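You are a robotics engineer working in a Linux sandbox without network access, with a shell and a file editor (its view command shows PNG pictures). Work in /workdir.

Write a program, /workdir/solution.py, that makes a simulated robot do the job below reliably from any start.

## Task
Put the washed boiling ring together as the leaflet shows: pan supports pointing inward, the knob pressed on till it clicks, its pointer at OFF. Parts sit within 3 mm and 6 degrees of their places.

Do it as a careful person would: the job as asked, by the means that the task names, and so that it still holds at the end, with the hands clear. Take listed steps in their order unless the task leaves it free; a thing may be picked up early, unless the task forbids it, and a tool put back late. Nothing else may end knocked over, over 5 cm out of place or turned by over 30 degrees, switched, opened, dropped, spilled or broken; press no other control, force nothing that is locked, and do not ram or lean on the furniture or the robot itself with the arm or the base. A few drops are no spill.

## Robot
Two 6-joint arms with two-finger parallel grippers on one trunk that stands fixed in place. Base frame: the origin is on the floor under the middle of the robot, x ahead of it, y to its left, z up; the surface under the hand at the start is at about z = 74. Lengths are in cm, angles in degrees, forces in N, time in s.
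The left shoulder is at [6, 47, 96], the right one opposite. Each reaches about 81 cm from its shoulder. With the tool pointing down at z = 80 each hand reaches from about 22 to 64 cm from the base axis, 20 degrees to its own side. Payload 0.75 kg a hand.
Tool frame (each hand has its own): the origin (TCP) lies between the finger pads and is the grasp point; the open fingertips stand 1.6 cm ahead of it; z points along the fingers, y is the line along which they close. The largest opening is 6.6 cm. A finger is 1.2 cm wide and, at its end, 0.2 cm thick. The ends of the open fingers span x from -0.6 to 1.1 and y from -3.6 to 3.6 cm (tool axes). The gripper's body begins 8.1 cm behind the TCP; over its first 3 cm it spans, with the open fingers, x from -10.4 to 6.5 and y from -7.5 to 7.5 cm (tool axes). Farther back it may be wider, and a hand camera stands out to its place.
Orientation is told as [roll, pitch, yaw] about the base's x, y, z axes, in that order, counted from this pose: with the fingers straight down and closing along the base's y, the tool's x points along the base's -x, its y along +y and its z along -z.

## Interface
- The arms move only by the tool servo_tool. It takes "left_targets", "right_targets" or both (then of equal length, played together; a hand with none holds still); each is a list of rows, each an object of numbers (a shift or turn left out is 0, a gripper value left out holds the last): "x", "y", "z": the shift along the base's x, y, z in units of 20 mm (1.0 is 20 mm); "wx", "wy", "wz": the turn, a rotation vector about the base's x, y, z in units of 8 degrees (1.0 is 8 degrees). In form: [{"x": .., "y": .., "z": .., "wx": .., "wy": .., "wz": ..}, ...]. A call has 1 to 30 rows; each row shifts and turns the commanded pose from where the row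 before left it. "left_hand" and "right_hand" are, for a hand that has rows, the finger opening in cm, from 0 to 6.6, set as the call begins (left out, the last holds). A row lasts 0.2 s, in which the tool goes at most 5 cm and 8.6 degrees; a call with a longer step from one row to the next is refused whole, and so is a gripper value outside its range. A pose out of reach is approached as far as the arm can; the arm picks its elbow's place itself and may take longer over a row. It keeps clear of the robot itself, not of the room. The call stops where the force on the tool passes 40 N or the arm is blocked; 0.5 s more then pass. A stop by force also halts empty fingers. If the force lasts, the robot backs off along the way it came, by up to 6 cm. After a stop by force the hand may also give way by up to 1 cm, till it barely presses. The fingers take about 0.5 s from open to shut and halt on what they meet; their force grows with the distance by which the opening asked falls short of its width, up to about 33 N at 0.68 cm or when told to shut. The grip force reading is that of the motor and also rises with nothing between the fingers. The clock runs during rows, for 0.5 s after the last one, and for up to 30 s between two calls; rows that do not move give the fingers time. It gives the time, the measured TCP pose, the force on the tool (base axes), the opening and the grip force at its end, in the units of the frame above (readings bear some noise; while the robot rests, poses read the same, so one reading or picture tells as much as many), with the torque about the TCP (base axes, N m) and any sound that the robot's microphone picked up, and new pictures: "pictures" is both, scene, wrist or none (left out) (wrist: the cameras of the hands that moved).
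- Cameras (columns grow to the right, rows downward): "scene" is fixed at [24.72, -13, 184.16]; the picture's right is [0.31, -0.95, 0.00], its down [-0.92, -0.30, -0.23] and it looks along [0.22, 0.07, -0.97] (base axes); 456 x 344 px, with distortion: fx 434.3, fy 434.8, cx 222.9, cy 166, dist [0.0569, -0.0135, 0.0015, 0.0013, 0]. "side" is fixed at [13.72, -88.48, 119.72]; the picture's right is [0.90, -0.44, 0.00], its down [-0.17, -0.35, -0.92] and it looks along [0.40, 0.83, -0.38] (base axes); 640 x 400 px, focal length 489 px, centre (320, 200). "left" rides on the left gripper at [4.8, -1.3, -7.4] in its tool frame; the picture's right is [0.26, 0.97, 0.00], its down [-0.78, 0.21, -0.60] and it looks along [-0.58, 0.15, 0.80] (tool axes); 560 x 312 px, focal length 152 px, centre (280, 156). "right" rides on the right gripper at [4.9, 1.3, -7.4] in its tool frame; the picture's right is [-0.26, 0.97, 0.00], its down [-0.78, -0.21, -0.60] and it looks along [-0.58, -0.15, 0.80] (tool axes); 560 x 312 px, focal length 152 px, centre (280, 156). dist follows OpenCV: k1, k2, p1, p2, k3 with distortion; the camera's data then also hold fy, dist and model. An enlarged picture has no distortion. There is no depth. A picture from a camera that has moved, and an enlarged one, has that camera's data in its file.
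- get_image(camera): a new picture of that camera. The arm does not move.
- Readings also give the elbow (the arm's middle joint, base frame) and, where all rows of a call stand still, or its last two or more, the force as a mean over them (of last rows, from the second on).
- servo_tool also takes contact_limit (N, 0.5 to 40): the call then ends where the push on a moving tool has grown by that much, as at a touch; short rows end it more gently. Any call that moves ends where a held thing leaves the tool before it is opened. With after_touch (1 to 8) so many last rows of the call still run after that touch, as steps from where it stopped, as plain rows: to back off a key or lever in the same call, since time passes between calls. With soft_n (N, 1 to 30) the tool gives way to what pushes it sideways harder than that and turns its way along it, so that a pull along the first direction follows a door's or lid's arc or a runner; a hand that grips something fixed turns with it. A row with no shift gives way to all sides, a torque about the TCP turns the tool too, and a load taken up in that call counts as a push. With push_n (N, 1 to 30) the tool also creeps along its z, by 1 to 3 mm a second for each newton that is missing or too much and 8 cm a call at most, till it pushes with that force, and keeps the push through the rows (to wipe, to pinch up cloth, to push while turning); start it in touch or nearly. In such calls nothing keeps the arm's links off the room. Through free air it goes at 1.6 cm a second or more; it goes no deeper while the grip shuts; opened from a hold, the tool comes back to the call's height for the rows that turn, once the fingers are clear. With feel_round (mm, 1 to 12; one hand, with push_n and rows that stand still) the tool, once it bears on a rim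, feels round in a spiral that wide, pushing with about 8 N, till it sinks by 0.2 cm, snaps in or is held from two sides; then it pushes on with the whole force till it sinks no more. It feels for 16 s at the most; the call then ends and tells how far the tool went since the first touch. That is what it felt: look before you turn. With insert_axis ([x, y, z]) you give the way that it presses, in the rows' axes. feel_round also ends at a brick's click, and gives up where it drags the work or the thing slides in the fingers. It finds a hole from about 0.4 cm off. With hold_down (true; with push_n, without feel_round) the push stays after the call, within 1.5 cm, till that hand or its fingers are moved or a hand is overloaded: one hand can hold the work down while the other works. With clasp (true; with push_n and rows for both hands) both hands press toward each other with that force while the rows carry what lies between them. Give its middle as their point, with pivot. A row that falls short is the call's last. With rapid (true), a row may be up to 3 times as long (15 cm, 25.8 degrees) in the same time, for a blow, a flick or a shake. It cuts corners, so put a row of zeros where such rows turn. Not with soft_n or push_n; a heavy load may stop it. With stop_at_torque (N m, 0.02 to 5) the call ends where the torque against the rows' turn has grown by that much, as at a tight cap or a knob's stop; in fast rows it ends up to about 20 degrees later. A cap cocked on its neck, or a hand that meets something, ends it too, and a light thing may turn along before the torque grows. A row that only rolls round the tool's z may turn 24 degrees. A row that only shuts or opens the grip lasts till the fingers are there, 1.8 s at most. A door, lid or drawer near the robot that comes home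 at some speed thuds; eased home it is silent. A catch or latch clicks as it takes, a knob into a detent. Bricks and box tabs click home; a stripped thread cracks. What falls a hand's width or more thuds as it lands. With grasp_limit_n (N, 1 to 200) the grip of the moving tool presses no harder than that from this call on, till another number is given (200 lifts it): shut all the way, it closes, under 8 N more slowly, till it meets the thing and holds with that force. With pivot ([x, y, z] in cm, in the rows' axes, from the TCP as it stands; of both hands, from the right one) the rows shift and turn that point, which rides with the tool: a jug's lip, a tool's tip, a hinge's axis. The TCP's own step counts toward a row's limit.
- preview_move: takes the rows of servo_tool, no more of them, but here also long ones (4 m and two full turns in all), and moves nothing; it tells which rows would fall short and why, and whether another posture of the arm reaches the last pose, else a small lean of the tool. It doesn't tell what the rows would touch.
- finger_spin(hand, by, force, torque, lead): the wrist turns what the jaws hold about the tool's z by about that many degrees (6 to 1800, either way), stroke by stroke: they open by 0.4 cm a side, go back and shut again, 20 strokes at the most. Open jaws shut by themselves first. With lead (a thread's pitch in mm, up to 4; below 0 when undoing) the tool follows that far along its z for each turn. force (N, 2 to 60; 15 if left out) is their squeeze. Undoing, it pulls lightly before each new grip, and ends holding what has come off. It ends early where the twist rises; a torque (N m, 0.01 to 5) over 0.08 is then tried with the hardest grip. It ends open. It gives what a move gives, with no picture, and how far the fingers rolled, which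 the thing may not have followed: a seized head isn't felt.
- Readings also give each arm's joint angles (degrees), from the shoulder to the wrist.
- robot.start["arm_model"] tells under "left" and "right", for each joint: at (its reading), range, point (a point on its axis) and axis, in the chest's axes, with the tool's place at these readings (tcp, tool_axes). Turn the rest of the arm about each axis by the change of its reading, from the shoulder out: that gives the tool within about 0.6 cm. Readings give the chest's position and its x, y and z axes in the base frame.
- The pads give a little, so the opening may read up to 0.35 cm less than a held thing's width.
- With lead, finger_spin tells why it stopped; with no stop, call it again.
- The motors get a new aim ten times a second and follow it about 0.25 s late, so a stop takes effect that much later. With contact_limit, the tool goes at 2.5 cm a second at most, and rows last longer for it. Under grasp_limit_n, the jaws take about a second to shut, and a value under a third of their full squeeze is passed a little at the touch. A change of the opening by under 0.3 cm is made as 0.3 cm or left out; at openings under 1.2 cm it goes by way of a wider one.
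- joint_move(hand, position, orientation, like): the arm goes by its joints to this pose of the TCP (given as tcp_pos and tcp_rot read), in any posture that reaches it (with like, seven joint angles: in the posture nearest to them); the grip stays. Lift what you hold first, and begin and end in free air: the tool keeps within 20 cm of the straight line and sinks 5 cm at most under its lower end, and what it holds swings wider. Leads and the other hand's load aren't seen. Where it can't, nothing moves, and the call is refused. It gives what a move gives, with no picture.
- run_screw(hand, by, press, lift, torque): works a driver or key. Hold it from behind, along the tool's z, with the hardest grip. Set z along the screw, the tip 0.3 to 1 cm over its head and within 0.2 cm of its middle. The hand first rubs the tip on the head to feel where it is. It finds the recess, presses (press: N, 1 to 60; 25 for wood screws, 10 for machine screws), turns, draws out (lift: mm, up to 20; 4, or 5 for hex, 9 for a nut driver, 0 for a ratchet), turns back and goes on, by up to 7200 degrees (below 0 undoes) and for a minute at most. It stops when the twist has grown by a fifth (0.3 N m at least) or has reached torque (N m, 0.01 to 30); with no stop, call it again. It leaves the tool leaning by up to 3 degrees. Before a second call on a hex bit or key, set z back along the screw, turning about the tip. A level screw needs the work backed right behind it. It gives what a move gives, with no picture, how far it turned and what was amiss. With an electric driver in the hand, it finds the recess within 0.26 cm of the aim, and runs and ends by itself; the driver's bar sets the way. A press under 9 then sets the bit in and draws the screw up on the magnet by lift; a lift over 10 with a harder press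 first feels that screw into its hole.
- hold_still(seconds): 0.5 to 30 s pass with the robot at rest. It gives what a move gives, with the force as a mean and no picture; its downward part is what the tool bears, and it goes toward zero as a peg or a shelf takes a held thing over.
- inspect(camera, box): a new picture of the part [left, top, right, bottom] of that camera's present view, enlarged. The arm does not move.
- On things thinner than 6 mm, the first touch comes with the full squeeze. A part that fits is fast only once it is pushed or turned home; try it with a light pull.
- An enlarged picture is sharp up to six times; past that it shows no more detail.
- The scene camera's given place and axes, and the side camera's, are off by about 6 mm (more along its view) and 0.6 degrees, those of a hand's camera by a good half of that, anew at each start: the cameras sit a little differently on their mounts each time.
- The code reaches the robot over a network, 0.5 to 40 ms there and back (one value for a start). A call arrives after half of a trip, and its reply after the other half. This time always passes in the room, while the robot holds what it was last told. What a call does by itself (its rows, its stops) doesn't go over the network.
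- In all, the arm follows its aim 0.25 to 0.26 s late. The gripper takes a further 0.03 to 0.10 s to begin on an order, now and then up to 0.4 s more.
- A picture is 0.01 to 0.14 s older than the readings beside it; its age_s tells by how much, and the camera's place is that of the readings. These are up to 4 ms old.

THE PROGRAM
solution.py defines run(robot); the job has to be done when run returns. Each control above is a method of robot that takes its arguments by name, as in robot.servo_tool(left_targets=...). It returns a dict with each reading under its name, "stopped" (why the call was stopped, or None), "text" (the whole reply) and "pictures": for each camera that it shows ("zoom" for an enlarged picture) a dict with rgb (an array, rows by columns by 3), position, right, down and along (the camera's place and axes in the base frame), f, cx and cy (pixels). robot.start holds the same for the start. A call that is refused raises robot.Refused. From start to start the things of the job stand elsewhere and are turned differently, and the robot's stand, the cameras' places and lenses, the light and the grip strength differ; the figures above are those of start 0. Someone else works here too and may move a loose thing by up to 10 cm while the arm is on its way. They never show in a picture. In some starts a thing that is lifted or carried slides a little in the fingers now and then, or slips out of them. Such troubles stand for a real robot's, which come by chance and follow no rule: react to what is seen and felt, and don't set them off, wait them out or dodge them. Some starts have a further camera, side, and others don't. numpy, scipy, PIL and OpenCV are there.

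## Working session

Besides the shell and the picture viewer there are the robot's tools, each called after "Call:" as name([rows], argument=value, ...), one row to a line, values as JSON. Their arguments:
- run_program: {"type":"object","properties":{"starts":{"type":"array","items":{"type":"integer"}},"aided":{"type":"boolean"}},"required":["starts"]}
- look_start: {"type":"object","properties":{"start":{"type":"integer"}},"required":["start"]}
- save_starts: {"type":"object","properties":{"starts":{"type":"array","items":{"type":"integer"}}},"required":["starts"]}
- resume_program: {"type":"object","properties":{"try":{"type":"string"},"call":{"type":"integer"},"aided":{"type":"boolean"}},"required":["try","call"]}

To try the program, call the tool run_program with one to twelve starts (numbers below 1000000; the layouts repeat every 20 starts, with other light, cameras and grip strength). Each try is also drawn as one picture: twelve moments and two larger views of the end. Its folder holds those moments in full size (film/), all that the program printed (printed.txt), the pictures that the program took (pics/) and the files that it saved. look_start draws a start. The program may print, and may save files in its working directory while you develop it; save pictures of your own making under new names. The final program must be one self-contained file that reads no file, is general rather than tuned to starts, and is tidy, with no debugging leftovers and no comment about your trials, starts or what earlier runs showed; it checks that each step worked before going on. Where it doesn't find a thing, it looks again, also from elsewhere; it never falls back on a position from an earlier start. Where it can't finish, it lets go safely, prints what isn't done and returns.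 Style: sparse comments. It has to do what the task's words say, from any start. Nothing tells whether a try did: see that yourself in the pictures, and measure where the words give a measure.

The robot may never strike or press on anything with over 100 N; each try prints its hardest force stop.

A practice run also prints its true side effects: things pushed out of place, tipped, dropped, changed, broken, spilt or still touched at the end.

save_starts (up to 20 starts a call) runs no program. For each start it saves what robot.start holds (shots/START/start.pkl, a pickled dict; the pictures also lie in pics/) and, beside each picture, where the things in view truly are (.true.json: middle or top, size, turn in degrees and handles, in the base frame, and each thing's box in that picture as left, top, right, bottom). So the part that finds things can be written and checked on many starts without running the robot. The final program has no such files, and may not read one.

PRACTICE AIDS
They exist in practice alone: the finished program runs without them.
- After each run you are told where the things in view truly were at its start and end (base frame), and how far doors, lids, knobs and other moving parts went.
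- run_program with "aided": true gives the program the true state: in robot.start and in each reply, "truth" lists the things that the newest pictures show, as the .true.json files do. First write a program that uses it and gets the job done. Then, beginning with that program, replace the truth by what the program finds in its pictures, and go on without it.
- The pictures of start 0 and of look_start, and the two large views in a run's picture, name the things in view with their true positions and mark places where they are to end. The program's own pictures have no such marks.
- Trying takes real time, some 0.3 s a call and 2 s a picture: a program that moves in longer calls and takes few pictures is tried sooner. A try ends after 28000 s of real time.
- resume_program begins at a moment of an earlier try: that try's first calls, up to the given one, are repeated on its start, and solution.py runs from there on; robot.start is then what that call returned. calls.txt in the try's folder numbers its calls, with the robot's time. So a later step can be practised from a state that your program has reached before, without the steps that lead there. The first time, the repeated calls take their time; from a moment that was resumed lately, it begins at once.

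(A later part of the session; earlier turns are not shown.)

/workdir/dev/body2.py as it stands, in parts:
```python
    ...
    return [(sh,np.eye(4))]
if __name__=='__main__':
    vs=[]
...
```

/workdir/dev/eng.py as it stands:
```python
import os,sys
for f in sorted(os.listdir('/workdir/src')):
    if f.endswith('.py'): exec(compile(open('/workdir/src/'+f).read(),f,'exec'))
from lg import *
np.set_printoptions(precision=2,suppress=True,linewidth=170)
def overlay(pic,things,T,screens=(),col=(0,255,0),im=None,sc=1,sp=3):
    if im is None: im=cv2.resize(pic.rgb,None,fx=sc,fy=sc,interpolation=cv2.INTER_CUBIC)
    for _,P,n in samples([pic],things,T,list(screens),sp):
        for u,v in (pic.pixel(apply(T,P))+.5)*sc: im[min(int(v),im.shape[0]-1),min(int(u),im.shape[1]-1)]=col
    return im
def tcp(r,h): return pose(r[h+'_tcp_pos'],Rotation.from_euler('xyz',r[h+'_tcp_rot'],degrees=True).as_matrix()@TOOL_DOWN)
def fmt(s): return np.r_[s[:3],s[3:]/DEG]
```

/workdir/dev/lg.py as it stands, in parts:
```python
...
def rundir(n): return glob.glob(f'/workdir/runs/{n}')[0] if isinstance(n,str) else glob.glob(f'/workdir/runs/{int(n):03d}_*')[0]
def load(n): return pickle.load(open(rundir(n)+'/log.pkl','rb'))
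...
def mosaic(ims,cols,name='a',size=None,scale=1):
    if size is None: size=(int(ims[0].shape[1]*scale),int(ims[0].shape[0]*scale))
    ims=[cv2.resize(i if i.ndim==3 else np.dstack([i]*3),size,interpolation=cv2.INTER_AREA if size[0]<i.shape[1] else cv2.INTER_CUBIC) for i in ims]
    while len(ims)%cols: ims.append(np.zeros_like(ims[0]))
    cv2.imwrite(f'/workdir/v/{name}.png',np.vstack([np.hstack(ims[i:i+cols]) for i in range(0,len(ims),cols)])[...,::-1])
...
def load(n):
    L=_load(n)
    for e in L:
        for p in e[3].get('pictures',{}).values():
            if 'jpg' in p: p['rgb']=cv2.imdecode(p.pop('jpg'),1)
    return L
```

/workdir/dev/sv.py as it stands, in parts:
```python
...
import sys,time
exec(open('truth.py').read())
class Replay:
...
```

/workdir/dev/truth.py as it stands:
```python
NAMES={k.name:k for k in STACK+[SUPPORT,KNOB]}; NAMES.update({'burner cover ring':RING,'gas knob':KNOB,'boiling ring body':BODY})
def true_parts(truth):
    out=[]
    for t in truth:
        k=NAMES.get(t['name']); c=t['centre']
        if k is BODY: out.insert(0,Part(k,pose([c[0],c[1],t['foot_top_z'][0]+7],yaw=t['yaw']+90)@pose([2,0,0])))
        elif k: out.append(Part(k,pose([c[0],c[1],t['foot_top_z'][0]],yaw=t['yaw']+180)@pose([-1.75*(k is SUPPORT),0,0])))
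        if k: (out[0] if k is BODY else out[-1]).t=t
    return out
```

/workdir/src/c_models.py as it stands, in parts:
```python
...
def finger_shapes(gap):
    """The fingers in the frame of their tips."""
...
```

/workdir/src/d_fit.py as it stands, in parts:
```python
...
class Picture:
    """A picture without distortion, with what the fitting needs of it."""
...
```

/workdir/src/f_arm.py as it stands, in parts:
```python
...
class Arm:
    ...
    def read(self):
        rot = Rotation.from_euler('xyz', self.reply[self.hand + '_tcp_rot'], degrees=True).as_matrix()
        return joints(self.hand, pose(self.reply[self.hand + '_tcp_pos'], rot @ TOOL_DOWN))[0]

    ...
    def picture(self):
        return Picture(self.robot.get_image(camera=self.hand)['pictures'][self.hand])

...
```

```bash
cd /workdir; cat runs/015_start0/dbg.txt | cut -c1-190 | head -230
```

```text
   body #19 m=0.86 n=475 d[-0.4 1.6 0.8 -2.3 2.0 0.8]
   body #23 m=0.88 n=425 d[-0.6 -0.2 -0.1 -0.4 0.2 -0.3]
   body #28 m=0.87 n=507 d[0.7 0.3 0.1 0.1 -0.3 0.4]
   body #28 m=0.87 n=984 d[0.1 -0.5 -0.5 -0.1 -0.5 -0.4]
CAL left [-0.16 -0.43 -0.40 2.55 2.15 0.94] [46.68 -8.06 81.83] tilt 0.0 yaw 1.1 true [46.80 -9.07 81.00] tilt 0.0 yaw 1.0
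   body #34 m=0.78 n=487 d[0.6 -1.6 -0.8 -3.0 -1.5 0.4]
   body #38 m=0.74 n=469 d[-0.3 0.0 -0.0 0.2 0.7 0.3]
   body #43 m=0.78 n=459 d[0.1 0.0 0.0 0.1 -0.1 -0.0]
   body #43 m=0.80 n=997 d[0.1 -0.1 -0.5 0.0 -0.3 -0.1]
CAL right [-0.33 -0.44 -0.36 3.59 -0.42 -1.49] [46.59 -8.30 81.47] tilt 0.0 yaw 1.3 true [46.80 -9.07 81.00] tilt 0.0 yaw 1.0
TAKE drip dish left lean 21 w 0.3 at [36.85 26.53 74.47] tilt 0.0 yaw 129.9 #44 t=97
   part #48 m=0.87 n=449 d[-0.3 0.0 -0.1 -0.2 -0.2 -0.0] [-8.73 34.75 -7.10] tilt 0.3 yaw 128.5  TRUE c[-8.99 34.93 -6.10] err[0.26 -0.18 -0.10] tilt 0
   part #52 m=0.84 n=474 d[-0.1 -0.0 0.0 0.1 0.2 -0.0] [-8.66 34.73 -7.10] tilt 0.1 yaw 128.5  TRUE c[-8.99 34.93 -6.10] err[0.34 -0.20 -0.10] tilt 0
   settle True #53 [-0.05 -0.11 -0.07]
   settle True #55 [0.02 0.07 0.07]
   load #60 m=0.81 n=429 d[0.3 0.1 -0.2 1.8 -0.0 0.9] gap 0.07 tilt 1.8 F [0 -0 -7]
 SEAT [0.00 0.00 0.00] tilt 0.0 yaw -10.0
   load #66 m=0.77 n=430 d[-0.0 0.0 0.0 0.2 0.1 -0.0] gap 0.07 tilt 0.4 F [-9 12 -3]
   body #66 m=0.84 n=333 d[0.1 -0.1 -0.2 -0.2 0.1 0.2]
      load in body [-0.07 0.28 6.96] tilt 0.4 yaw -10.0  TRUE c[-0.10 0.27 7.80] err[0.03 0.01 0.06] tilt 0
   load #70 m=0.76 n=431 d[-0.0 0.0 0.0 0.0 -0.0 -0.0] gap 0.07 tilt 0.6 F [0 -1 2]
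   body #70 m=0.83 n=369 d[0.1 -0.1 -0.1 0.5 0.1 0.2]
      load in body [-0.18 0.13 3.59] tilt 0.1 yaw -10.5  TRUE c[-0.20 0.07 4.40] err[0.02 0.06 0.09] tilt 0
   settle True #74 [0.01 -0.06 -0.13]
   load #77 m=0.79 n=432 d[0.0 -0.0 -0.0 0.0 0.0 0.0] gap 0.07 tilt 0.3 F [4 -5 0]
   body #77 m=0.89 n=395 d[0.1 -0.1 -0.0 0.3 0.1 0.0]
      load in body [-0.03 -0.06 2.43] tilt 0.4 yaw -10.0  TRUE c[-0.00 -0.13 3.30] err[-0.03 0.07 0.03] tilt 1
   settle True #78 [-0.04 -0.01 -0.03]
   pressed #79 [-0.04 0.00 0.20] F [2 -5 4]
   load #82 m=0.73 n=429 d[-0.0 -0.0 -0.0 -0.2 -0.2 -0.0] gap 0.07 tilt 0.2 F [2 -3 5]
   body #82 m=0.93 n=446 d[0.1 -0.1 -0.0 0.3 0.0 0.1]
      load in body [-0.13 0.03 0.05] tilt 0.1 yaw -10.3  TRUE c[-0.10 -0.03 0.90] err[-0.03 0.06 0.05] tilt 0
   body #87 m=0.90 n=772 d[0.0 -0.1 -0.0 0.1 0.3 -0.0]
   part #87 m=0.82 n=428 d[-0.1 -0.0 0.0 0.2 -0.1 -0.0] [-0.12 -0.03 0.03] tilt 0.3 yaw -10.0  TRUE c[-0.10 -0.03 0.90] err[-0.02 0.00 0.03] tilt 0
TAKE burner head left lean -35 w 2.6 at [56.86 16.52 74.47] tilt 0.0 yaw 9.9 #87 t=151
   part #94 m=0.88 n=661 d[0.1 -0.1 -0.1 0.4 -0.2 -0.0] [10.81 24.69 -6.95] tilt 0.4 yaw 8.6  TRUE c[10.73 24.58 -4.50] err[0.08 0.10 0.05] tilt 0
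   part #98 m=0.85 n=641 d[-0.0 -0.0 0.0 0.1 -0.1 -0.0] [10.81 24.66 -6.92] tilt 0.5 yaw 8.6  TRUE c[10.73 24.58 -4.50] err[0.07 0.05 0.08] tilt 0
   settle False #102 [0.00 -0.03 -0.00]
   settle True #103 [-0.07 0.07 0.01]
   load #108 m=0.80 n=572 d[0.1 -0.0 -0.0 -0.1 -0.1 0.0] gap 2.48 tilt 0.6 F [2 -1 -6]
 SEAT [0.00 0.00 0.20] tilt 0.0 yaw -60.0
   load #113 m=0.81 n=570 d[-0.0 -0.0 -0.0 -0.1 0.2 0.0] gap 2.48 tilt 0.7 F [-1 2 0]
   body #113 m=0.90 n=470 d[0.1 0.0 -0.0 0.3 -0.6 0.1]
      load in body [-0.10 -0.05 5.87] tilt 0.2 yaw -60.5  TRUE c[-0.10 -0.13 8.30] err[-0.00 0.09 0.07] tilt 0
   load #117 m=0.77 n=560 d[0.0 0.0 0.0 -0.0 -0.0 -0.0] gap 2.48 tilt 0.4 F [0 -2 2]
   body #117 m=0.86 n=559 d[0.1 -0.0 -0.0 0.2 -0.3 0.1]
      load in body [-0.14 0.07 3.51] tilt 0.0 yaw -60.2  TRUE c[-0.10 -0.03 6.00] err[-0.04 0.11 0.01] tilt 0
   settle False #124 [-0.05 -0.05 -0.14]
   load #127 m=0.82 n=570 d[-0.0 0.0 0.0 0.1 0.0 0.0] gap 2.48 tilt 0.2 F [6 -8 -2]
   body #127 m=0.85 n=568 d[0.0 -0.1 0.0 -0.0 -0.3 0.0]
      load in body [-0.05 -0.04 2.45] tilt 0.1 yaw -59.9  TRUE c[-0.00 -0.13 4.90] err[-0.05 0.10 0.05] tilt 0
   settle True #132 [-0.03 -0.04 0.07]
   pressed #133 [0.21 -0.30 1.75] F [0 1 12]
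   load #136 m=0.78 n=554 d[-0.4 -0.0 0.0 -0.1 5.0 0.0] gap 2.48 tilt 3.3 F [0 1 10]
   body #136 m=0.85 n=564 d[0.1 -0.1 -0.0 -0.0 -0.3 0.1]
      load in body [0.06 -0.03 1.90] tilt 3.5 yaw -60.0  TRUE c[0.10 -0.24 4.40] err[0.03 0.07 -0.00] tilt 3
   body #141 m=0.85 n=907 d[-0.0 -0.0 -0.0 0.1 -0.1 0.1]
   part #141 m=0.87 n=699 d[-0.1 -0.0 0.2 -0.1 -0.0 -0.0] [-0.08 0.02 0.42] tilt 0.0 yaw -59.9  TRUE c[-0.10 -0.03 2.90] err[0.02 0.05 0.02] tilt 0
TAKE large flame crown right lean 14 w 1.8 at [32.95 -28.89 74.47] tilt 0.0 yaw 119.9 #143 t=231
   part #147 m=0.83 n=642 d[-0.3 -0.5 -0.4 -0.5 -0.4 -0.0] [-13.76 -19.95 -7.29] tilt 0.6 yaw 118.1  TRUE c[-13.65 -20.10 -5.90] err[-0.11 0.14 -0.29] tilt 0
   part #151 m=0.77 n=624 d[-0.2 -0.0 0.1 -0.1 -0.3 -0.0] [-13.67 -20.08 -7.19] tilt 0.9 yaw 118.1  TRUE c[-13.65 -20.10 -5.90] err[-0.02 0.01 -0.19] tilt 0
   settle True #152 [0.08 0.03 -0.07]
   settle True #154 [0.03 -0.08 -0.02]
   load #159 m=0.70 n=533 d[0.1 0.0 0.1 -1.1 0.6 0.2] gap 1.75 tilt 1.5 F [-0 0 -10]
 SEAT [0.00 0.00 2.60] tilt 0.0 yaw -110.0
   load #166 m=0.78 n=536 d[-0.0 0.0 0.0 -0.1 0.3 -0.0] gap 1.75 tilt 1.2 F [-10 -9 -6]
   body #166 m=0.77 n=863 d[0.1 0.1 -0.0 0.4 0.2 0.2]
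      load in body [-0.14 -0.34 7.75] tilt 1.1 yaw -110.0  TRUE c[-0.11 -0.43 8.80] err[-0.02 0.10 0.05] tilt 1
   load #170 m=0.76 n=532 d[-0.0 0.0 0.0 0.2 0.1 -0.0] gap 1.75 tilt 0.5 F [2 0 0]
   body #170 m=0.80 n=851 d[0.0 0.0 -0.0 0.2 -0.0 -0.2]
      load in body [0.06 0.14 5.29] tilt 0.3 yaw -109.7  TRUE c[0.10 0.06 6.40] err[-0.05 0.07 -0.01] tilt 0
   settle True #172 [-0.03 -0.02 -0.13]
   load #175 m=0.77 n=532 d[0.0 -0.0 0.0 -0.1 -0.3 0.0] gap 1.75 tilt 0.1 F [-2 -1 -1]
   body #175 m=0.85 n=943 d[0.0 0.0 -0.0 0.1 0.1 -0.2]
      load in body [-0.07 -0.04 4.06] tilt 0.2 yaw -110.0  TRUE c[-0.00 -0.13 5.10] err[-0.06 0.10 0.06] tilt 0
   settle False #182 [-0.02 -0.03 -0.06]
   pressed #183 [-0.00 -0.05 0.20] F [1 -0 5]
   load #186 m=0.80 n=531 d[-0.0 0.0 0.0 -0.1 0.5 -0.0] gap 1.75 tilt 0.5 F [1 -0 5]
   body #186 m=0.83 n=940 d[-0.0 0.0 -0.0 -0.1 -0.2 -0.1]
      load in body [0.05 -0.04 3.19] tilt 0.6 yaw -110.2  TRUE c[-0.00 -0.13 4.30] err[0.06 0.08 -0.01] tilt 0
   body #191 m=0.83 n=1364 d[-0.0 0.0 -0.1 0.1 -0.0 -0.0]
   part #191 m=0.84 n=588 d[0.1 0.1 0.3 0.3 0.4 0.0] [0.04 -0.07 2.82] tilt 0.6 yaw -110.0  TRUE c[-0.00 -0.13 3.90] err[0.03 0.06 0.02] tilt 0
TAKE cover ring right lean -7 w 1.7 at [57.79 -30.53 74.47] tilt 0.0 yaw -170.1 #191 t=295
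   part #197 m=0.94 n=333 d[-0.5 -0.4 0.2 -0.2 0.7 -0.0] [10.92 -21.90 -6.67] tilt 0.7 yaw -171.9  TRUE c[10.82 -22.13 -6.60] err[0.10 0.22 0.36] tilt 0
   part #201 m=0.86 n=313 d[0.0 0.2 0.0 -0.1 0.2 -0.0] [10.94 -22.05 -6.67] tilt 0.9 yaw -171.9  TRUE c[10.82 -22.13 -6.60] err[0.12 0.07 0.36] tilt 0
   settle True #202 [-0.10 -0.02 -0.06]
   settle True #205 [-0.02 -0.01 -0.05]
   load #210 m=0.88 n=276 d[-0.0 0.0 -0.0 -0.2 0.6 -0.1] gap 1.62 tilt 0.9 F [1 1 -7]
 SEAT [0.00 0.00 4.20] tilt 0.0 yaw -160.0
   load #215 m=0.93 n=278 d[-0.0 0.0 0.0 -0.0 -0.2 -0.0] gap 1.62 tilt 0.4 F [-10 -7 -2]
   body #215 m=0.79 n=937 d[0.0 0.1 -0.1 0.2 -0.4 0.5]
      load in body [-0.04 -0.08 8.76] tilt 0.1 yaw -160.7  TRUE c[-0.00 -0.13 9.10] err[-0.04 0.05 0.09] tilt 0
   load #219 m=0.94 n=277 d[-0.0 0.0 -0.0 -0.0 -0.0 -0.0] gap 1.62 tilt 0.1 F [0 0 1]
   body #219 m=0.82 n=825 d[0.1 -0.0 -0.0 0.2 -0.4 0.3]
      load in body [0.03 0.02 6.55] tilt 0.4 yaw -159.9  TRUE c[0.10 -0.04 6.90] err[-0.06 0.05 0.08] tilt 0
   settle True #223 [0.02 -0.03 0.10]
   load #226 m=0.93 n=276 d[-0.0 -0.0 -0.0 -0.1 0.1 -0.0] gap 1.62 tilt 0.5 F [6 4 -6]
   body #226 m=0.85 n=742 d[0.0 0.0 -0.1 0.2 -0.3 0.2]
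      load in body [0.05 -0.03 5.60] tilt 0.2 yaw -159.9  TRUE c[0.10 -0.14 5.90] err[-0.05 0.11 0.13] tilt 0
   settle True #229 [0.03 0.02 -0.10]
   pressed #230 [0.04 0.02 0.53] F [1 1 8]
   load #233 m=0.94 n=272 d[-0.0 0.0 -0.0 -0.0 0.0 -0.0] gap 1.58 tilt 0.7 F [1 0 9]
   body #233 m=0.84 n=750 d[0.1 -0.0 -0.0 0.3 -0.3 0.2]
      load in body [0.04 0.05 5.06] tilt 0.3 yaw -160.1  TRUE c[-0.00 -0.03 5.40] err[0.04 0.08 0.09] tilt 0
   body #238 m=0.77 n=1066 d[-0.0 0.1 -0.0 -0.3 -0.2 -0.3]
   part #238 m=0.92 n=282 d[-0.1 -0.1 0.3 -0.2 -0.3 -0.0] [0.01 0.23 4.50] tilt 0.3 yaw -160.2  TRUE c[0.00 0.17 4.90] err[0.01 0.06 0.03] tilt 0
TAKE small flame crown left lean -14 w 4.6 at [59.21 27.11 74.47] tilt 0.0 yaw -20.1 #239 t=362
   part #243 m=0.81 n=336 d[0.0 -0.2 -0.0 -0.2 0.1 -0.0] [13.68 35.02 -6.96] tilt 0.2 yaw -22.0  TRUE c[13.32 35.14 -5.30] err[0.37 -0.12 0.04] tilt 0
   part #247 m=0.67 n=363 d[0.0 -0.0 0.0 -0.0 0.1 -0.0] [13.71 34.98 -6.92] tilt 0.2 yaw -22.0  TRUE c[13.32 35.14 -5.30] err[0.40 -0.16 0.08] tilt 0
   settle True #249 [0.06 -0.02 -0.03]
   settle True #251 [0.01 -0.03 -0.01]
   load #256 m=0.67 n=385 d[0.1 0.0 -0.0 0.1 -0.1 -0.0] gap 4.49 tilt 0.8 F [2 -1 -6]
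 LAY [32.00 -3.00 81.38] tilt 0.0 yaw -60.0
   load #262 m=0.69 n=385 d[-0.0 0.0 0.0 0.0 -0.0 0.0] gap 4.49 tilt 0.3 F [-0 -2 2]
   settle True #263 [-0.11 -0.07 0.00]
   pressed #264 [-0.10 0.05 0.16] F [-3 5 6]
TAKE small flame crown right lean -7 w 4.6 at [32.00 -3.00 81.38] tilt 0.0 yaw 60.0 #267 t=408
   part #271 m=0.72 n=309 d[-0.2 0.0 -0.2 -0.3 -0.5 -0.0] [-14.58 5.87 -0.24] tilt 0.6 yaw 58.1  TRUE c[-14.70 5.82 1.70] err[0.11 0.04 -0.24] tilt 0
   part #275 m=0.75 n=305 d[-0.0 0.0 -0.0 0.0 0.0 0.0] [-14.61 5.88 -0.28] tilt 0.6 yaw 58.1  TRUE c[-14.70 5.82 1.70] err[0.07 0.05 -0.28] tilt 0
   settle True #276 [-0.04 0.09 -0.00]
   settle True #278 [0.00 -0.09 -0.13]
   load #283 m=0.67 n=401 d[0.0 0.0 0.1 0.4 0.5 0.0] gap 4.49 tilt 0.3 F [0 2 -6]
 SEAT [0.00 0.00 2.60] tilt 0.0 yaw 40.0
   load #288 m=0.68 n=315 d[0.0 -0.0 -0.0 -0.1 0.5 0.0] gap 4.49 tilt 0.4 F [-9 -10 -4]
   body #288 m=0.79 n=1602 d[-0.0 0.0 -0.1 -0.3 -0.2 -0.2]
      load in body [0.29 -0.19 8.70] tilt 0.4 yaw 39.7  TRUE c[0.30 -0.14 10.40] err[0.00 -0.05 -0.00] tilt 0
   load #292 m=0.72 n=353 d[0.0 0.0 0.0 -0.0 -0.5 0.0] gap 4.49 tilt 0.4 F [2 2 2]
   body #292 m=0.76 n=1704 d[0.0 -0.0 -0.0 -0.2 -0.3 -0.3]
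      load in body [-0.13 0.15 6.70] tilt 0.3 yaw 40.2  TRUE c[-0.20 0.17 8.40] err[0.06 -0.03 0.00] tilt 0
   settle True #293 [-0.00 0.04 0.04]
   load #296 m=0.67 n=347 d[-0.0 0.0 -0.0 0.2 0.4 -0.0] gap 4.49 tilt 0.4 F [1 1 2]
   body #296 m=0.73 n=1746 d[0.1 -0.0 0.0 -0.2 -0.2 -0.2]
      load in body [-0.05 0.06 5.75] tilt 0.2 yaw 40.3  TRUE c[-0.10 0.07 7.40] err[0.05 0.00 0.05] tilt 1
   settle True #299 [-0.01 0.01 -0.11]
   pressed #300 [0.03 -0.02 0.33] F [2 2 2]
   load #303 m=0.68 n=382 d[-0.1 0.0 0.0 -0.1 0.4 -0.0] gap 4.49 tilt 0.4 F [0 1 5]
   body #303 m=0.73 n=1867 d[0.0 -0.0 0.0 0.0 -0.1 -0.2]
      load in body [0.00 -0.02 2.86] tilt 0.5 yaw 39.9  TRUE c[-0.00 -0.03 4.50] err[0.01 0.03 0.06] tilt 1
   body #308 m=0.63 n=2319 d[-0.0 -0.0 -0.0 0.3 0.0 0.1]
   part #308 m=0.74 n=348 d[0.0 0.1 0.3 -0.0 -0.1 0.0] [-0.05 0.04 2.83] tilt 0.3 yaw 40.1  TRUE c[-0.00 -0.03 4.50] err[-0.05 0.07 0.03] tilt 0
TAKE burner cap left lean -35 w 5.0 at [68.10 27.64 74.47] tilt 0.0 yaw -0.1 #309 t=462
   part #313 m=0.76 n=194 d[-0.1 -0.1 0.2 -0.1 0.1 -0.0] [22.55 35.40 -6.75] tilt 0.1 yaw -2.0  TRUE c[22.12 35.58 -6.20] err[0.43 -0.18 0.30] tilt 0
   part #317 m=0.71 n=238 d[0.1 0.0 -0.0 -0.0 -0.7 0.0] [22.63 35.43 -6.76] tilt 0.7 yaw -2.0  TRUE c[22.12 35.58 -6.20] err[0.50 -0.15 0.29] tilt 0
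   settle True #318 [0.02 -0.04 -0.06]
   settle True #319 [0.03 0.07 0.13]
   load #324 m=0.68 n=243 d[-0.0 0.0 0.0 1.0 -2.6 0.0] gap 4.85 tilt 3.0 F [9 -4 -6]
 SEAT [0.00 0.00 5.30] tilt 0.0 yaw -60.0
   load #329 m=0.62 n=105 d[0.0 -0.0 -0.2 -1.5 5.0 -0.1] gap 4.82 tilt 4.7 F [-5 6 -0]
   body #329 m=0.81 n=1434 d[0.1 0.1 0.0 -0.0 0.1 -0.1]
      load in body [-0.45 -0.10 10.29] tilt 4.6 yaw -60.0  TRUE c[-0.40 -0.13 10.90] err[0.01 -0.02 0.24] tilt 4
   load #333 m=0.58 n=154 d[-0.0 0.0 0.0 0.3 -0.1 0.0] gap 4.82 tilt 0.8 F [13 -15 -2]
   body #333 m=0.77 n=1617 d[0.1 0.0 -0.0 -0.1 -0.1 -0.0]
      load in body [0.16 0.30 7.02] tilt 0.9 yaw -60.0  TRUE c[0.20 0.26 7.60] err[-0.04 0.03 0.27] tilt 0
   settle True #337 [-0.01 0.07 0.09]
   load #340 m=0.59 n=160 d[-0.0 0.0 0.0 -0.0 0.0 -0.0] gap 4.82 tilt 0.2 F [-5 6 0]
   body #340 m=0.75 n=1563 d[0.0 0.0 -0.0 -0.0 -0.1 0.1]
      load in body [-0.02 0.09 6.68] tilt 0.1 yaw -59.7  TRUE c[0.00 0.07 7.30] err[-0.02 0.03 0.23] tilt 1
   settle True #341 [0.02 0.00 0.16]
   pressed #342 [0.17 -0.14 1.11] F [-3 4 8]
   load #345 m=0.65 n=179 d[0.0 0.0 -0.0 0.7 -3.5 -0.0] gap 4.82 tilt 4.6 F [-3 5 9]
   body #345 m=0.69 n=1515 d[0.1 -0.1 -0.1 0.1 0.0 0.6]
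      load in body [0.12 -0.08 6.32] tilt 4.7 yaw -60.6  TRUE c[0.20 -0.24 6.90] err[-0.12 0.21 0.27] tilt 2
   body #350 m=0.69 n=1675 d[0.0 -0.1 -0.0 0.0 0.0 0.3]
   part #350 m=0.72 n=244 d[-0.1 -0.1 0.5 0.1 -0.3 -0.0] [-0.11 0.04 5.76] tilt 0.3 yaw -59.8  TRUE c[-0.00 -0.03 6.40] err[-0.12 0.08 0.21] tilt 0
TAKE pan support right lean 7 w 0.8 at [27.52 -42.52 74.47] tilt 0.0 yaw 80.5 #352 t=520
   part #356 m=0.74 n=267 d[0.3 -0.6 -0.3 -0.2 -0.5 -0.3] [-19.63 -33.07 -7.17] tilt 0.5 yaw 78.2  TRUE c[-18.96 -31.71 -2.90] err[-0.34 0.32 -0.10] tilt 0 yaw 79
   part #360 m=0.80 n=270 d[-0.0 -0.1 0.0 -0.1 -0.0 0.0] [-19.58 -33.10 -7.17] tilt 0.6 yaw 78.2  TRUE c[-18.96 -31.71 -2.90] err[-0.30 0.29 -0.10] tilt 0 yaw 79
   settle True #361 [-0.00 0.00 -0.03]
   settle True #363 [-0.01 -0.04 0.09]
   load #368 m=0.82 n=196 d[-0.1 -0.0 -0.1 -0.2 0.4 -0.1] gap 0.76 tilt 1.1 F [-0 0 -10]
 SEAT [-8.32 -8.32 0.00] tilt 0.0 yaw 45.0
   load #373 m=0.82 n=201 d[-0.0 0.1 0.2 0.3 -0.2 -0.1] gap 0.76 tilt 1.4 F [-7 -7 -4]
   body #373 m=0.82 n=429 d[0.0 0.1 0.0 0.1 0.3 0.3]
      load in body [-8.94 -8.34 4.79] tilt 1.2 yaw 45.1  TRUE c[-7.32 -7.11 9.00] err[-0.30 0.05 -0.10] tilt 1 yaw 46
   load #377 m=0.72 n=212 d[-0.4 0.4 0.0 3.1 2.5 -0.6] gap 0.76 tilt 4.4 F [1 2 0]
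   body #377 m=0.79 n=433 d[-0.0 0.1 0.1 -0.1 -0.2 -0.2]
      load in body [-8.75 -8.38 2.54] tilt 4.6 yaw 44.6  TRUE c[-6.73 -7.22 6.70] err[-0.45 0.04 -0.11] tilt 0 yaw 46
   settle True #378 [-0.05 0.00 -0.06]
   load #381 m=0.71 n=223 d[-0.2 0.2 0.1 1.6 1.5 -0.3] gap 0.76 tilt 2.1 F [9 9 -5]
   body #381 m=0.77 n=501 d[-0.0 -0.0 -0.0 -0.1 -0.2 -0.2]
      load in body [-8.74 -8.32 1.48] tilt 2.3 yaw 44.6  TRUE c[-6.72 -7.12 5.70] err[-0.60 0.03 -0.12] tilt 4 yaw 46
   settle True #382 [-0.01 -0.03 -0.04]
   pressed #383 [0.19 0.21 0.93] F [0 2 13]
   load #386 m=0.67 n=237 d[-0.6 0.3 0.0 1.6 5.0 -1.0] gap 0.76 tilt 4.2 F [1 0 13]
   body #386 m=0.77 n=528 d[0.0 -0.1 -0.0 -0.0 -0.1 -0.2]
      load in body [-8.73 -8.31 0.88] tilt 4.3 yaw 44.2  TRUE c[-6.42 -6.92 5.10] err[-0.78 -0.02 -0.20] tilt 6 yaw 47
   body #391 m=0.71 n=847 d[-0.0 -0.0 -0.2 0.3 0.3 -0.2]
   part #391 m=0.54 n=266 d[-0.3 0.3 0.5 8.1 1.2 0.4] [-8.77 -8.27 0.40] tilt 8.5 yaw 45.3  TRUE c[-6.03 -7.13 5.00] err[-1.03 -0.27 -0.53] tilt 0 yaw 47
TAKE pan support right lean 14 w 0.8 at [46.49 -39.59 74.47] tilt 0.0 yaw 81.4 #391 t=563
   part #396 m=0.88 n=255 d[0.5 -0.2 -0.0 -0.2 -0.8 0.7] [-0.85 -30.51 -6.91] tilt 0.8 yaw 80.2  TRUE c[-0.21 -29.14 -2.90] err[-0.36 0.30 0.16] tilt 0 yaw 81
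   part #400 m=0.85 n=252 d[-0.2 -0.1 0.0 -0.1 0.3 -0.4] [-0.76 -30.72 -6.91] tilt 0.5 yaw 79.8  TRUE c[-0.21 -29.14 -2.90] err[-0.26 0.11 0.16] tilt 0 yaw 81
   settle True #401 [0.01 -0.10 -0.00]
   settle True #403 [-0.04 -0.06 0.01]
   load #408 m=0.85 n=177 d[-0.0 -0.1 0.1 -0.6 -0.2 0.0] gap 0.76 tilt 0.9 F [1 0 -8]
 SEAT [-8.32 8.32 0.00] tilt 0.0 yaw -45.0
   load #414 m=0.90 n=179 d[0.0 0.0 -0.0 0.4 -0.0 0.0] gap 0.76 tilt 0.4 F [-11 -12 -8]
   body #414 m=0.86 n=404 d[0.0 -0.1 0.0 -0.0 -0.3 0.5]
      load in body [-8.84 7.83 11.34] tilt 0.7 yaw -44.9  TRUE c[-7.59 6.40 15.50] err[0.04 0.21 -0.02] tilt 1 yaw -45
   load #418 m=0.76 n=185 d[-0.2 0.2 -0.1 1.3 1.2 -0.5] gap 0.76 tilt 1.6 F [2 1 -0]
   body #418 m=0.81 n=506 d[0.1 -0.0 0.1 -0.4 -0.0 0.2]
      load in body [-8.41 8.50 2.27] tilt 1.9 yaw -45.4  TRUE c[-7.18 6.89 6.60] err[-0.00 0.22 -0.23] tilt 0 yaw -45
   settle False #425 [-0.09 -0.11 -0.27]
   load #428 m=0.78 n=196 d[-0.1 -0.2 -0.0 -1.0 0.8 -0.2] gap 0.76 tilt 1.5 F [9 10 -4]
   body #428 m=0.80 n=540 d[0.1 -0.0 0.1 -0.3 -0.0 0.2]
      load in body [-8.57 8.17 1.19] tilt 1.3 yaw -45.1  TRUE c[-7.18 6.79 5.60] err[-0.06 0.16 -0.28] tilt 2 yaw -44
   settle True #430 [-0.00 -0.01 0.03]
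   pressed #431 [-0.12 0.18 0.28] F [12 13 -2]
   load #434 m=0.81 n=202 d[-0.0 0.2 0.0 1.6 0.3 -0.1] gap 0.76 tilt 1.3 F [10 14 -3]
   body #434 m=0.81 n=471 d[0.1 -0.0 0.0 -0.3 0.1 0.2]
      load in body [-8.31 8.69 0.24] tilt 1.5 yaw -45.1  TRUE c[-7.08 7.09 4.60] err[-0.06 0.27 -0.22] tilt 2 yaw -44
   body #439 m=0.79 n=1023 d[0.0 0.0 0.1 0.2 -0.3 0.1]
   part #439 m=0.80 n=247 d[-0.0 0.0 -0.3 -0.0 -0.7 -0.4] [-8.34 8.37 -0.29] tilt 0.7 yaw -45.4  TRUE c[-7.18 6.99 4.10] err[0.02 0.15 -0.22] tilt 0 yaw -45
TAKE pan support right lean 21 w 0.8 at [37.89 -43.15 74.47] tilt 0.0 yaw 99.3 #439 t=627
   part #445 m=0.86 n=228 d[0.4 -0.3 -0.4 -0.1 -0.6 0.0] [-9.68 -33.71 -7.17] tilt 0.6 yaw 97.3  TRUE c[-9.37 -32.48 -2.90] err[-0.53 0.46 -0.10] tilt 0 yaw 98
   part #449 m=0.74 n=254 d[-0.3 -0.0 0.1 -0.2 0.1 -0.4] [-9.61 -33.99 -7.07] tilt 0.5 yaw 96.9  TRUE c[-9.37 -32.48 -2.90] err[-0.47 0.19 -0.01] tilt 0 yaw 98
   settle True #450 [0.08 0.08 0.04]
   settle True #453 [0.06 0.07 -0.00]
   load #458 m=0.77 n=171 d[-0.0 -0.0 0.0 -0.2 -0.1 0.1] gap 0.76 tilt 1.2 F [1 0 -9]
 SEAT [8.32 -8.32 0.00] tilt 0.0 yaw 135.0
   load #463 m=0.81 n=167 d[0.0 -0.0 -0.0 -0.1 -0.1 0.0] gap 0.76 tilt 1.1 F [-12 -11 -6]
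   body #463 m=0.74 n=277 d[-0.1 0.4 -0.2 0.7 0.1 0.2]
      load in body [7.98 -8.60 5.02] tilt 1.5 yaw 134.8  TRUE c[6.88 -7.06 8.90] err[-0.06 -0.22 0.26] tilt 1 yaw 135
   load #467 m=0.71 n=174 d[0.0 0.3 0.0 1.9 -0.2 -0.0] gap 0.76 tilt 2.0 F [15 12 -4]
   body #467 m=0.71 n=341 d[-0.0 0.2 -0.1 -0.1 0.5 -0.1]
      load in body [8.06 -8.76 2.11] tilt 1.5 yaw 135.2  TRUE c[7.18 -7.06 6.00] err[-0.27 -0.42 0.27] tilt 0 yaw 136
   settle True #473 [-0.07 -0.04 -0.17]
   load #476 m=0.71 n=168 d[0.0 0.0 -0.1 0.4 -0.3 0.1] gap 0.76 tilt 1.2 F [-8 -6 -2]
   body #476 m=0.71 n=432 d[0.1 0.1 -0.0 0.4 0.1 -0.1]
      load in body [8.17 -8.30 1.23] tilt 1.2 yaw 135.3  TRUE c[7.29 -6.66 5.20] err[-0.28 -0.37 0.20] tilt 1 yaw 136
   settle True #479 [0.05 0.04 -0.12]
```

```bash
cd /workdir/dev; cat > vw.py <<'E'
from eng import *
import sys
exec(open('truth.py').read())
def notes(n): return pickle.load(open(rundir(n)+'/notes.pkl','rb'))
def shp(l,gap): return [(finger_shapes(gap) if a=='fingers' else NAMES[a].shapes,b) for a,b in l]
def npics(L,N): 
    c=N['call']; out=[]
    while L[c][0] in('inspect','get_image'): out.insert(0,Picture(list(L[c][3]['pictures'].values())[0])); c-=1
    return out
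def draw(L,NS,call,which=-1,raw=False):
    ns=[N for N in NS if N['call']==call]; p=npics(L,ns[0])[which]; im=p.rgb.copy()
    for N,col in zip(ns,[(0,255,0),(255,0,255),(0,255,255)]):
        if not raw: overlay(p,shp(N['things'],N['gap']),N['pose'],shp(N['screens'],N['gap']),col,im)
    cv2.putText(im,str(call),(4,16),0,.55,(255,255,0),2); return im
if __name__=='__main__':
    L=load(sys.argv[1]); NS=notes(sys.argv[1])
    ims=[draw(L,NS,int(a.strip('wr')),0 if 'w' in a else -1,'r' in a) for a in sys.argv[2:]]
    mosaic(ims,2 if len(ims)<7 else 3,scale=1.3 if len(ims)<7 else .9)
E
python vw.py 015_start0 356 360 368r 377r 377 391
```

```text
Traceback (most recent call last):
  File "/workdir/dev/vw.py", line 17, in <module>
    ims=[draw(L,NS,int(a.strip('wr')),0 if 'w' in a else -1,'r' in a) for a in sys.argv[2:]]
         ~~~~^^^^^^^^^^^^^^^^^^^^^^^^^^^^^^^^^^^^^^^^^^^^^^^^^^^^^^^^
  File "/workdir/dev/vw.py", line 13, in draw
    if not raw: overlay(p,shp(N['things'],N['gap']),N['pose'],shp(N['screens'],N['gap']),col,im)
                                                              ~~~^^^^^^^^^^^^^^^^^^^^^^^
  File "/workdir/dev/vw.py", line 5, in shp
    def shp(l,gap): return [(finger_shapes(gap) if a=='fingers' else NAMES[a].shapes,b) for a,b in l]
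                                                                     ~~~~~^^^
KeyError: 'body'
```

View /workdir/v/a.png

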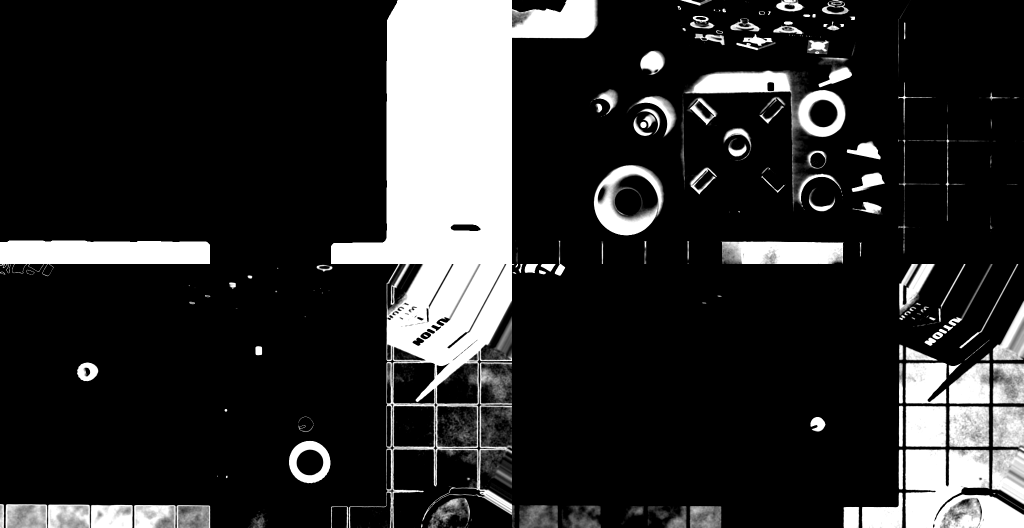

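```bash
cd /workdir/dev; sed -i "s/STACK+\[SUPPORT,KNOB\]}/STACK+[SUPPORT,KNOB,BODY]}/" truth.py; python vw.py 015_start0 356 360 368r 377r 377 391
```

```text
(no output)
```

View /workdir/v/a.png

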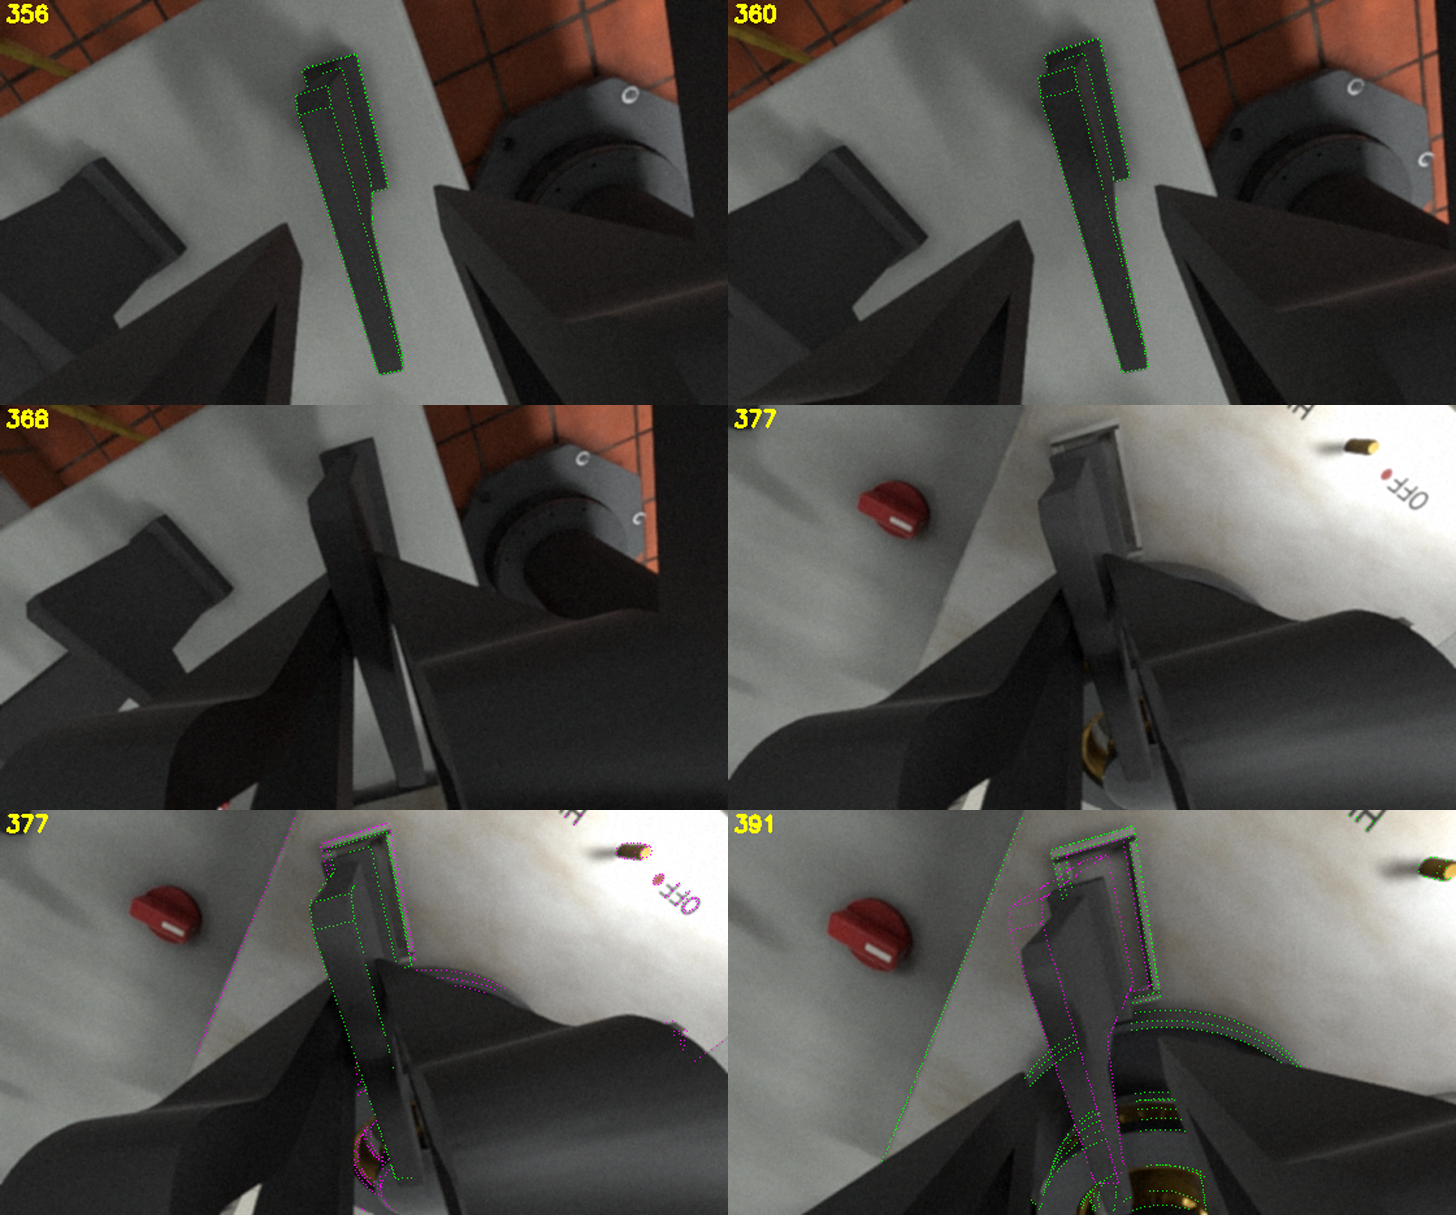

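```bash
cd /workdir/dev; python vw.py 015_start0 233r 238r 238 329 345r 350; sed -n '231,260p' ../runs/015_start0/dbg.txt | cut -c1-170
```

```text
   pressed #480 [0.16 0.03 1.18] F [9 9 4]
   load #483 m=0.83 n=168 d[-0.0 -0.3 0.0 -2.3 0.3 -0.1] gap 0.76 tilt 3.0 F [9 8 3]
   body #483 m=0.72 n=436 d[0.0 0.1 -0.0 0.7 -0.1 0.0]
      load in body [8.86 -8.10 1.15] tilt 2.6 yaw 135.4  TRUE c[7.49 -6.67 5.00] err[-0.05 -0.26 0.26] tilt 3 yaw 136
   body #488 m=0.69 n=850 d[-0.1 -0.2 0.2 0.5 0.4 -0.4]
   #488 see_part FAILED m=0.48 n=196
Traceback (most recent call last):
  File "solution.py", line 1204, in run
    try: _main(_R)
         ~~~~~^^^^
  File "solution.py", line 1209, in _main
    def _main(R): Job(R).assemble()
                  ~~~~~~~~~~~~~~~^^
  File "solution.py", line 1119, in assemble
    self.move_one(kind)
    ~~~~~~~~~~~~~^^^^^^
  File "solution.py", line 1111, in move_one
    self.seat(arm, grip, seat)
    ~~~~~~~~~^^^^^^^^^^^^^^^^^
  File "solution.py", line 1171, in g
    try: r=f(s,*a,**k)
           ~^^^^^^^^^^
  File "solution.py", line 1075, in seat
    part.pose = self.see_part(arm, pictures, part, body @ seat, [.2, .2, .3], 2, 3)
                ~~~~~~~~~~~~~^^^^^^^^^^^^^^^^^^^^^^^^^^^^^^^^^^^^^^^^^^^^^^^^^^^^^^
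  File "solution.py", line 1171, in g
    try: r=f(s,*a,**k)
           ~^^^^^^^^^^
  File "solution.py", line 953, in see_part
    raise Trouble(f'the {part.kind.name} is not where it was')
```

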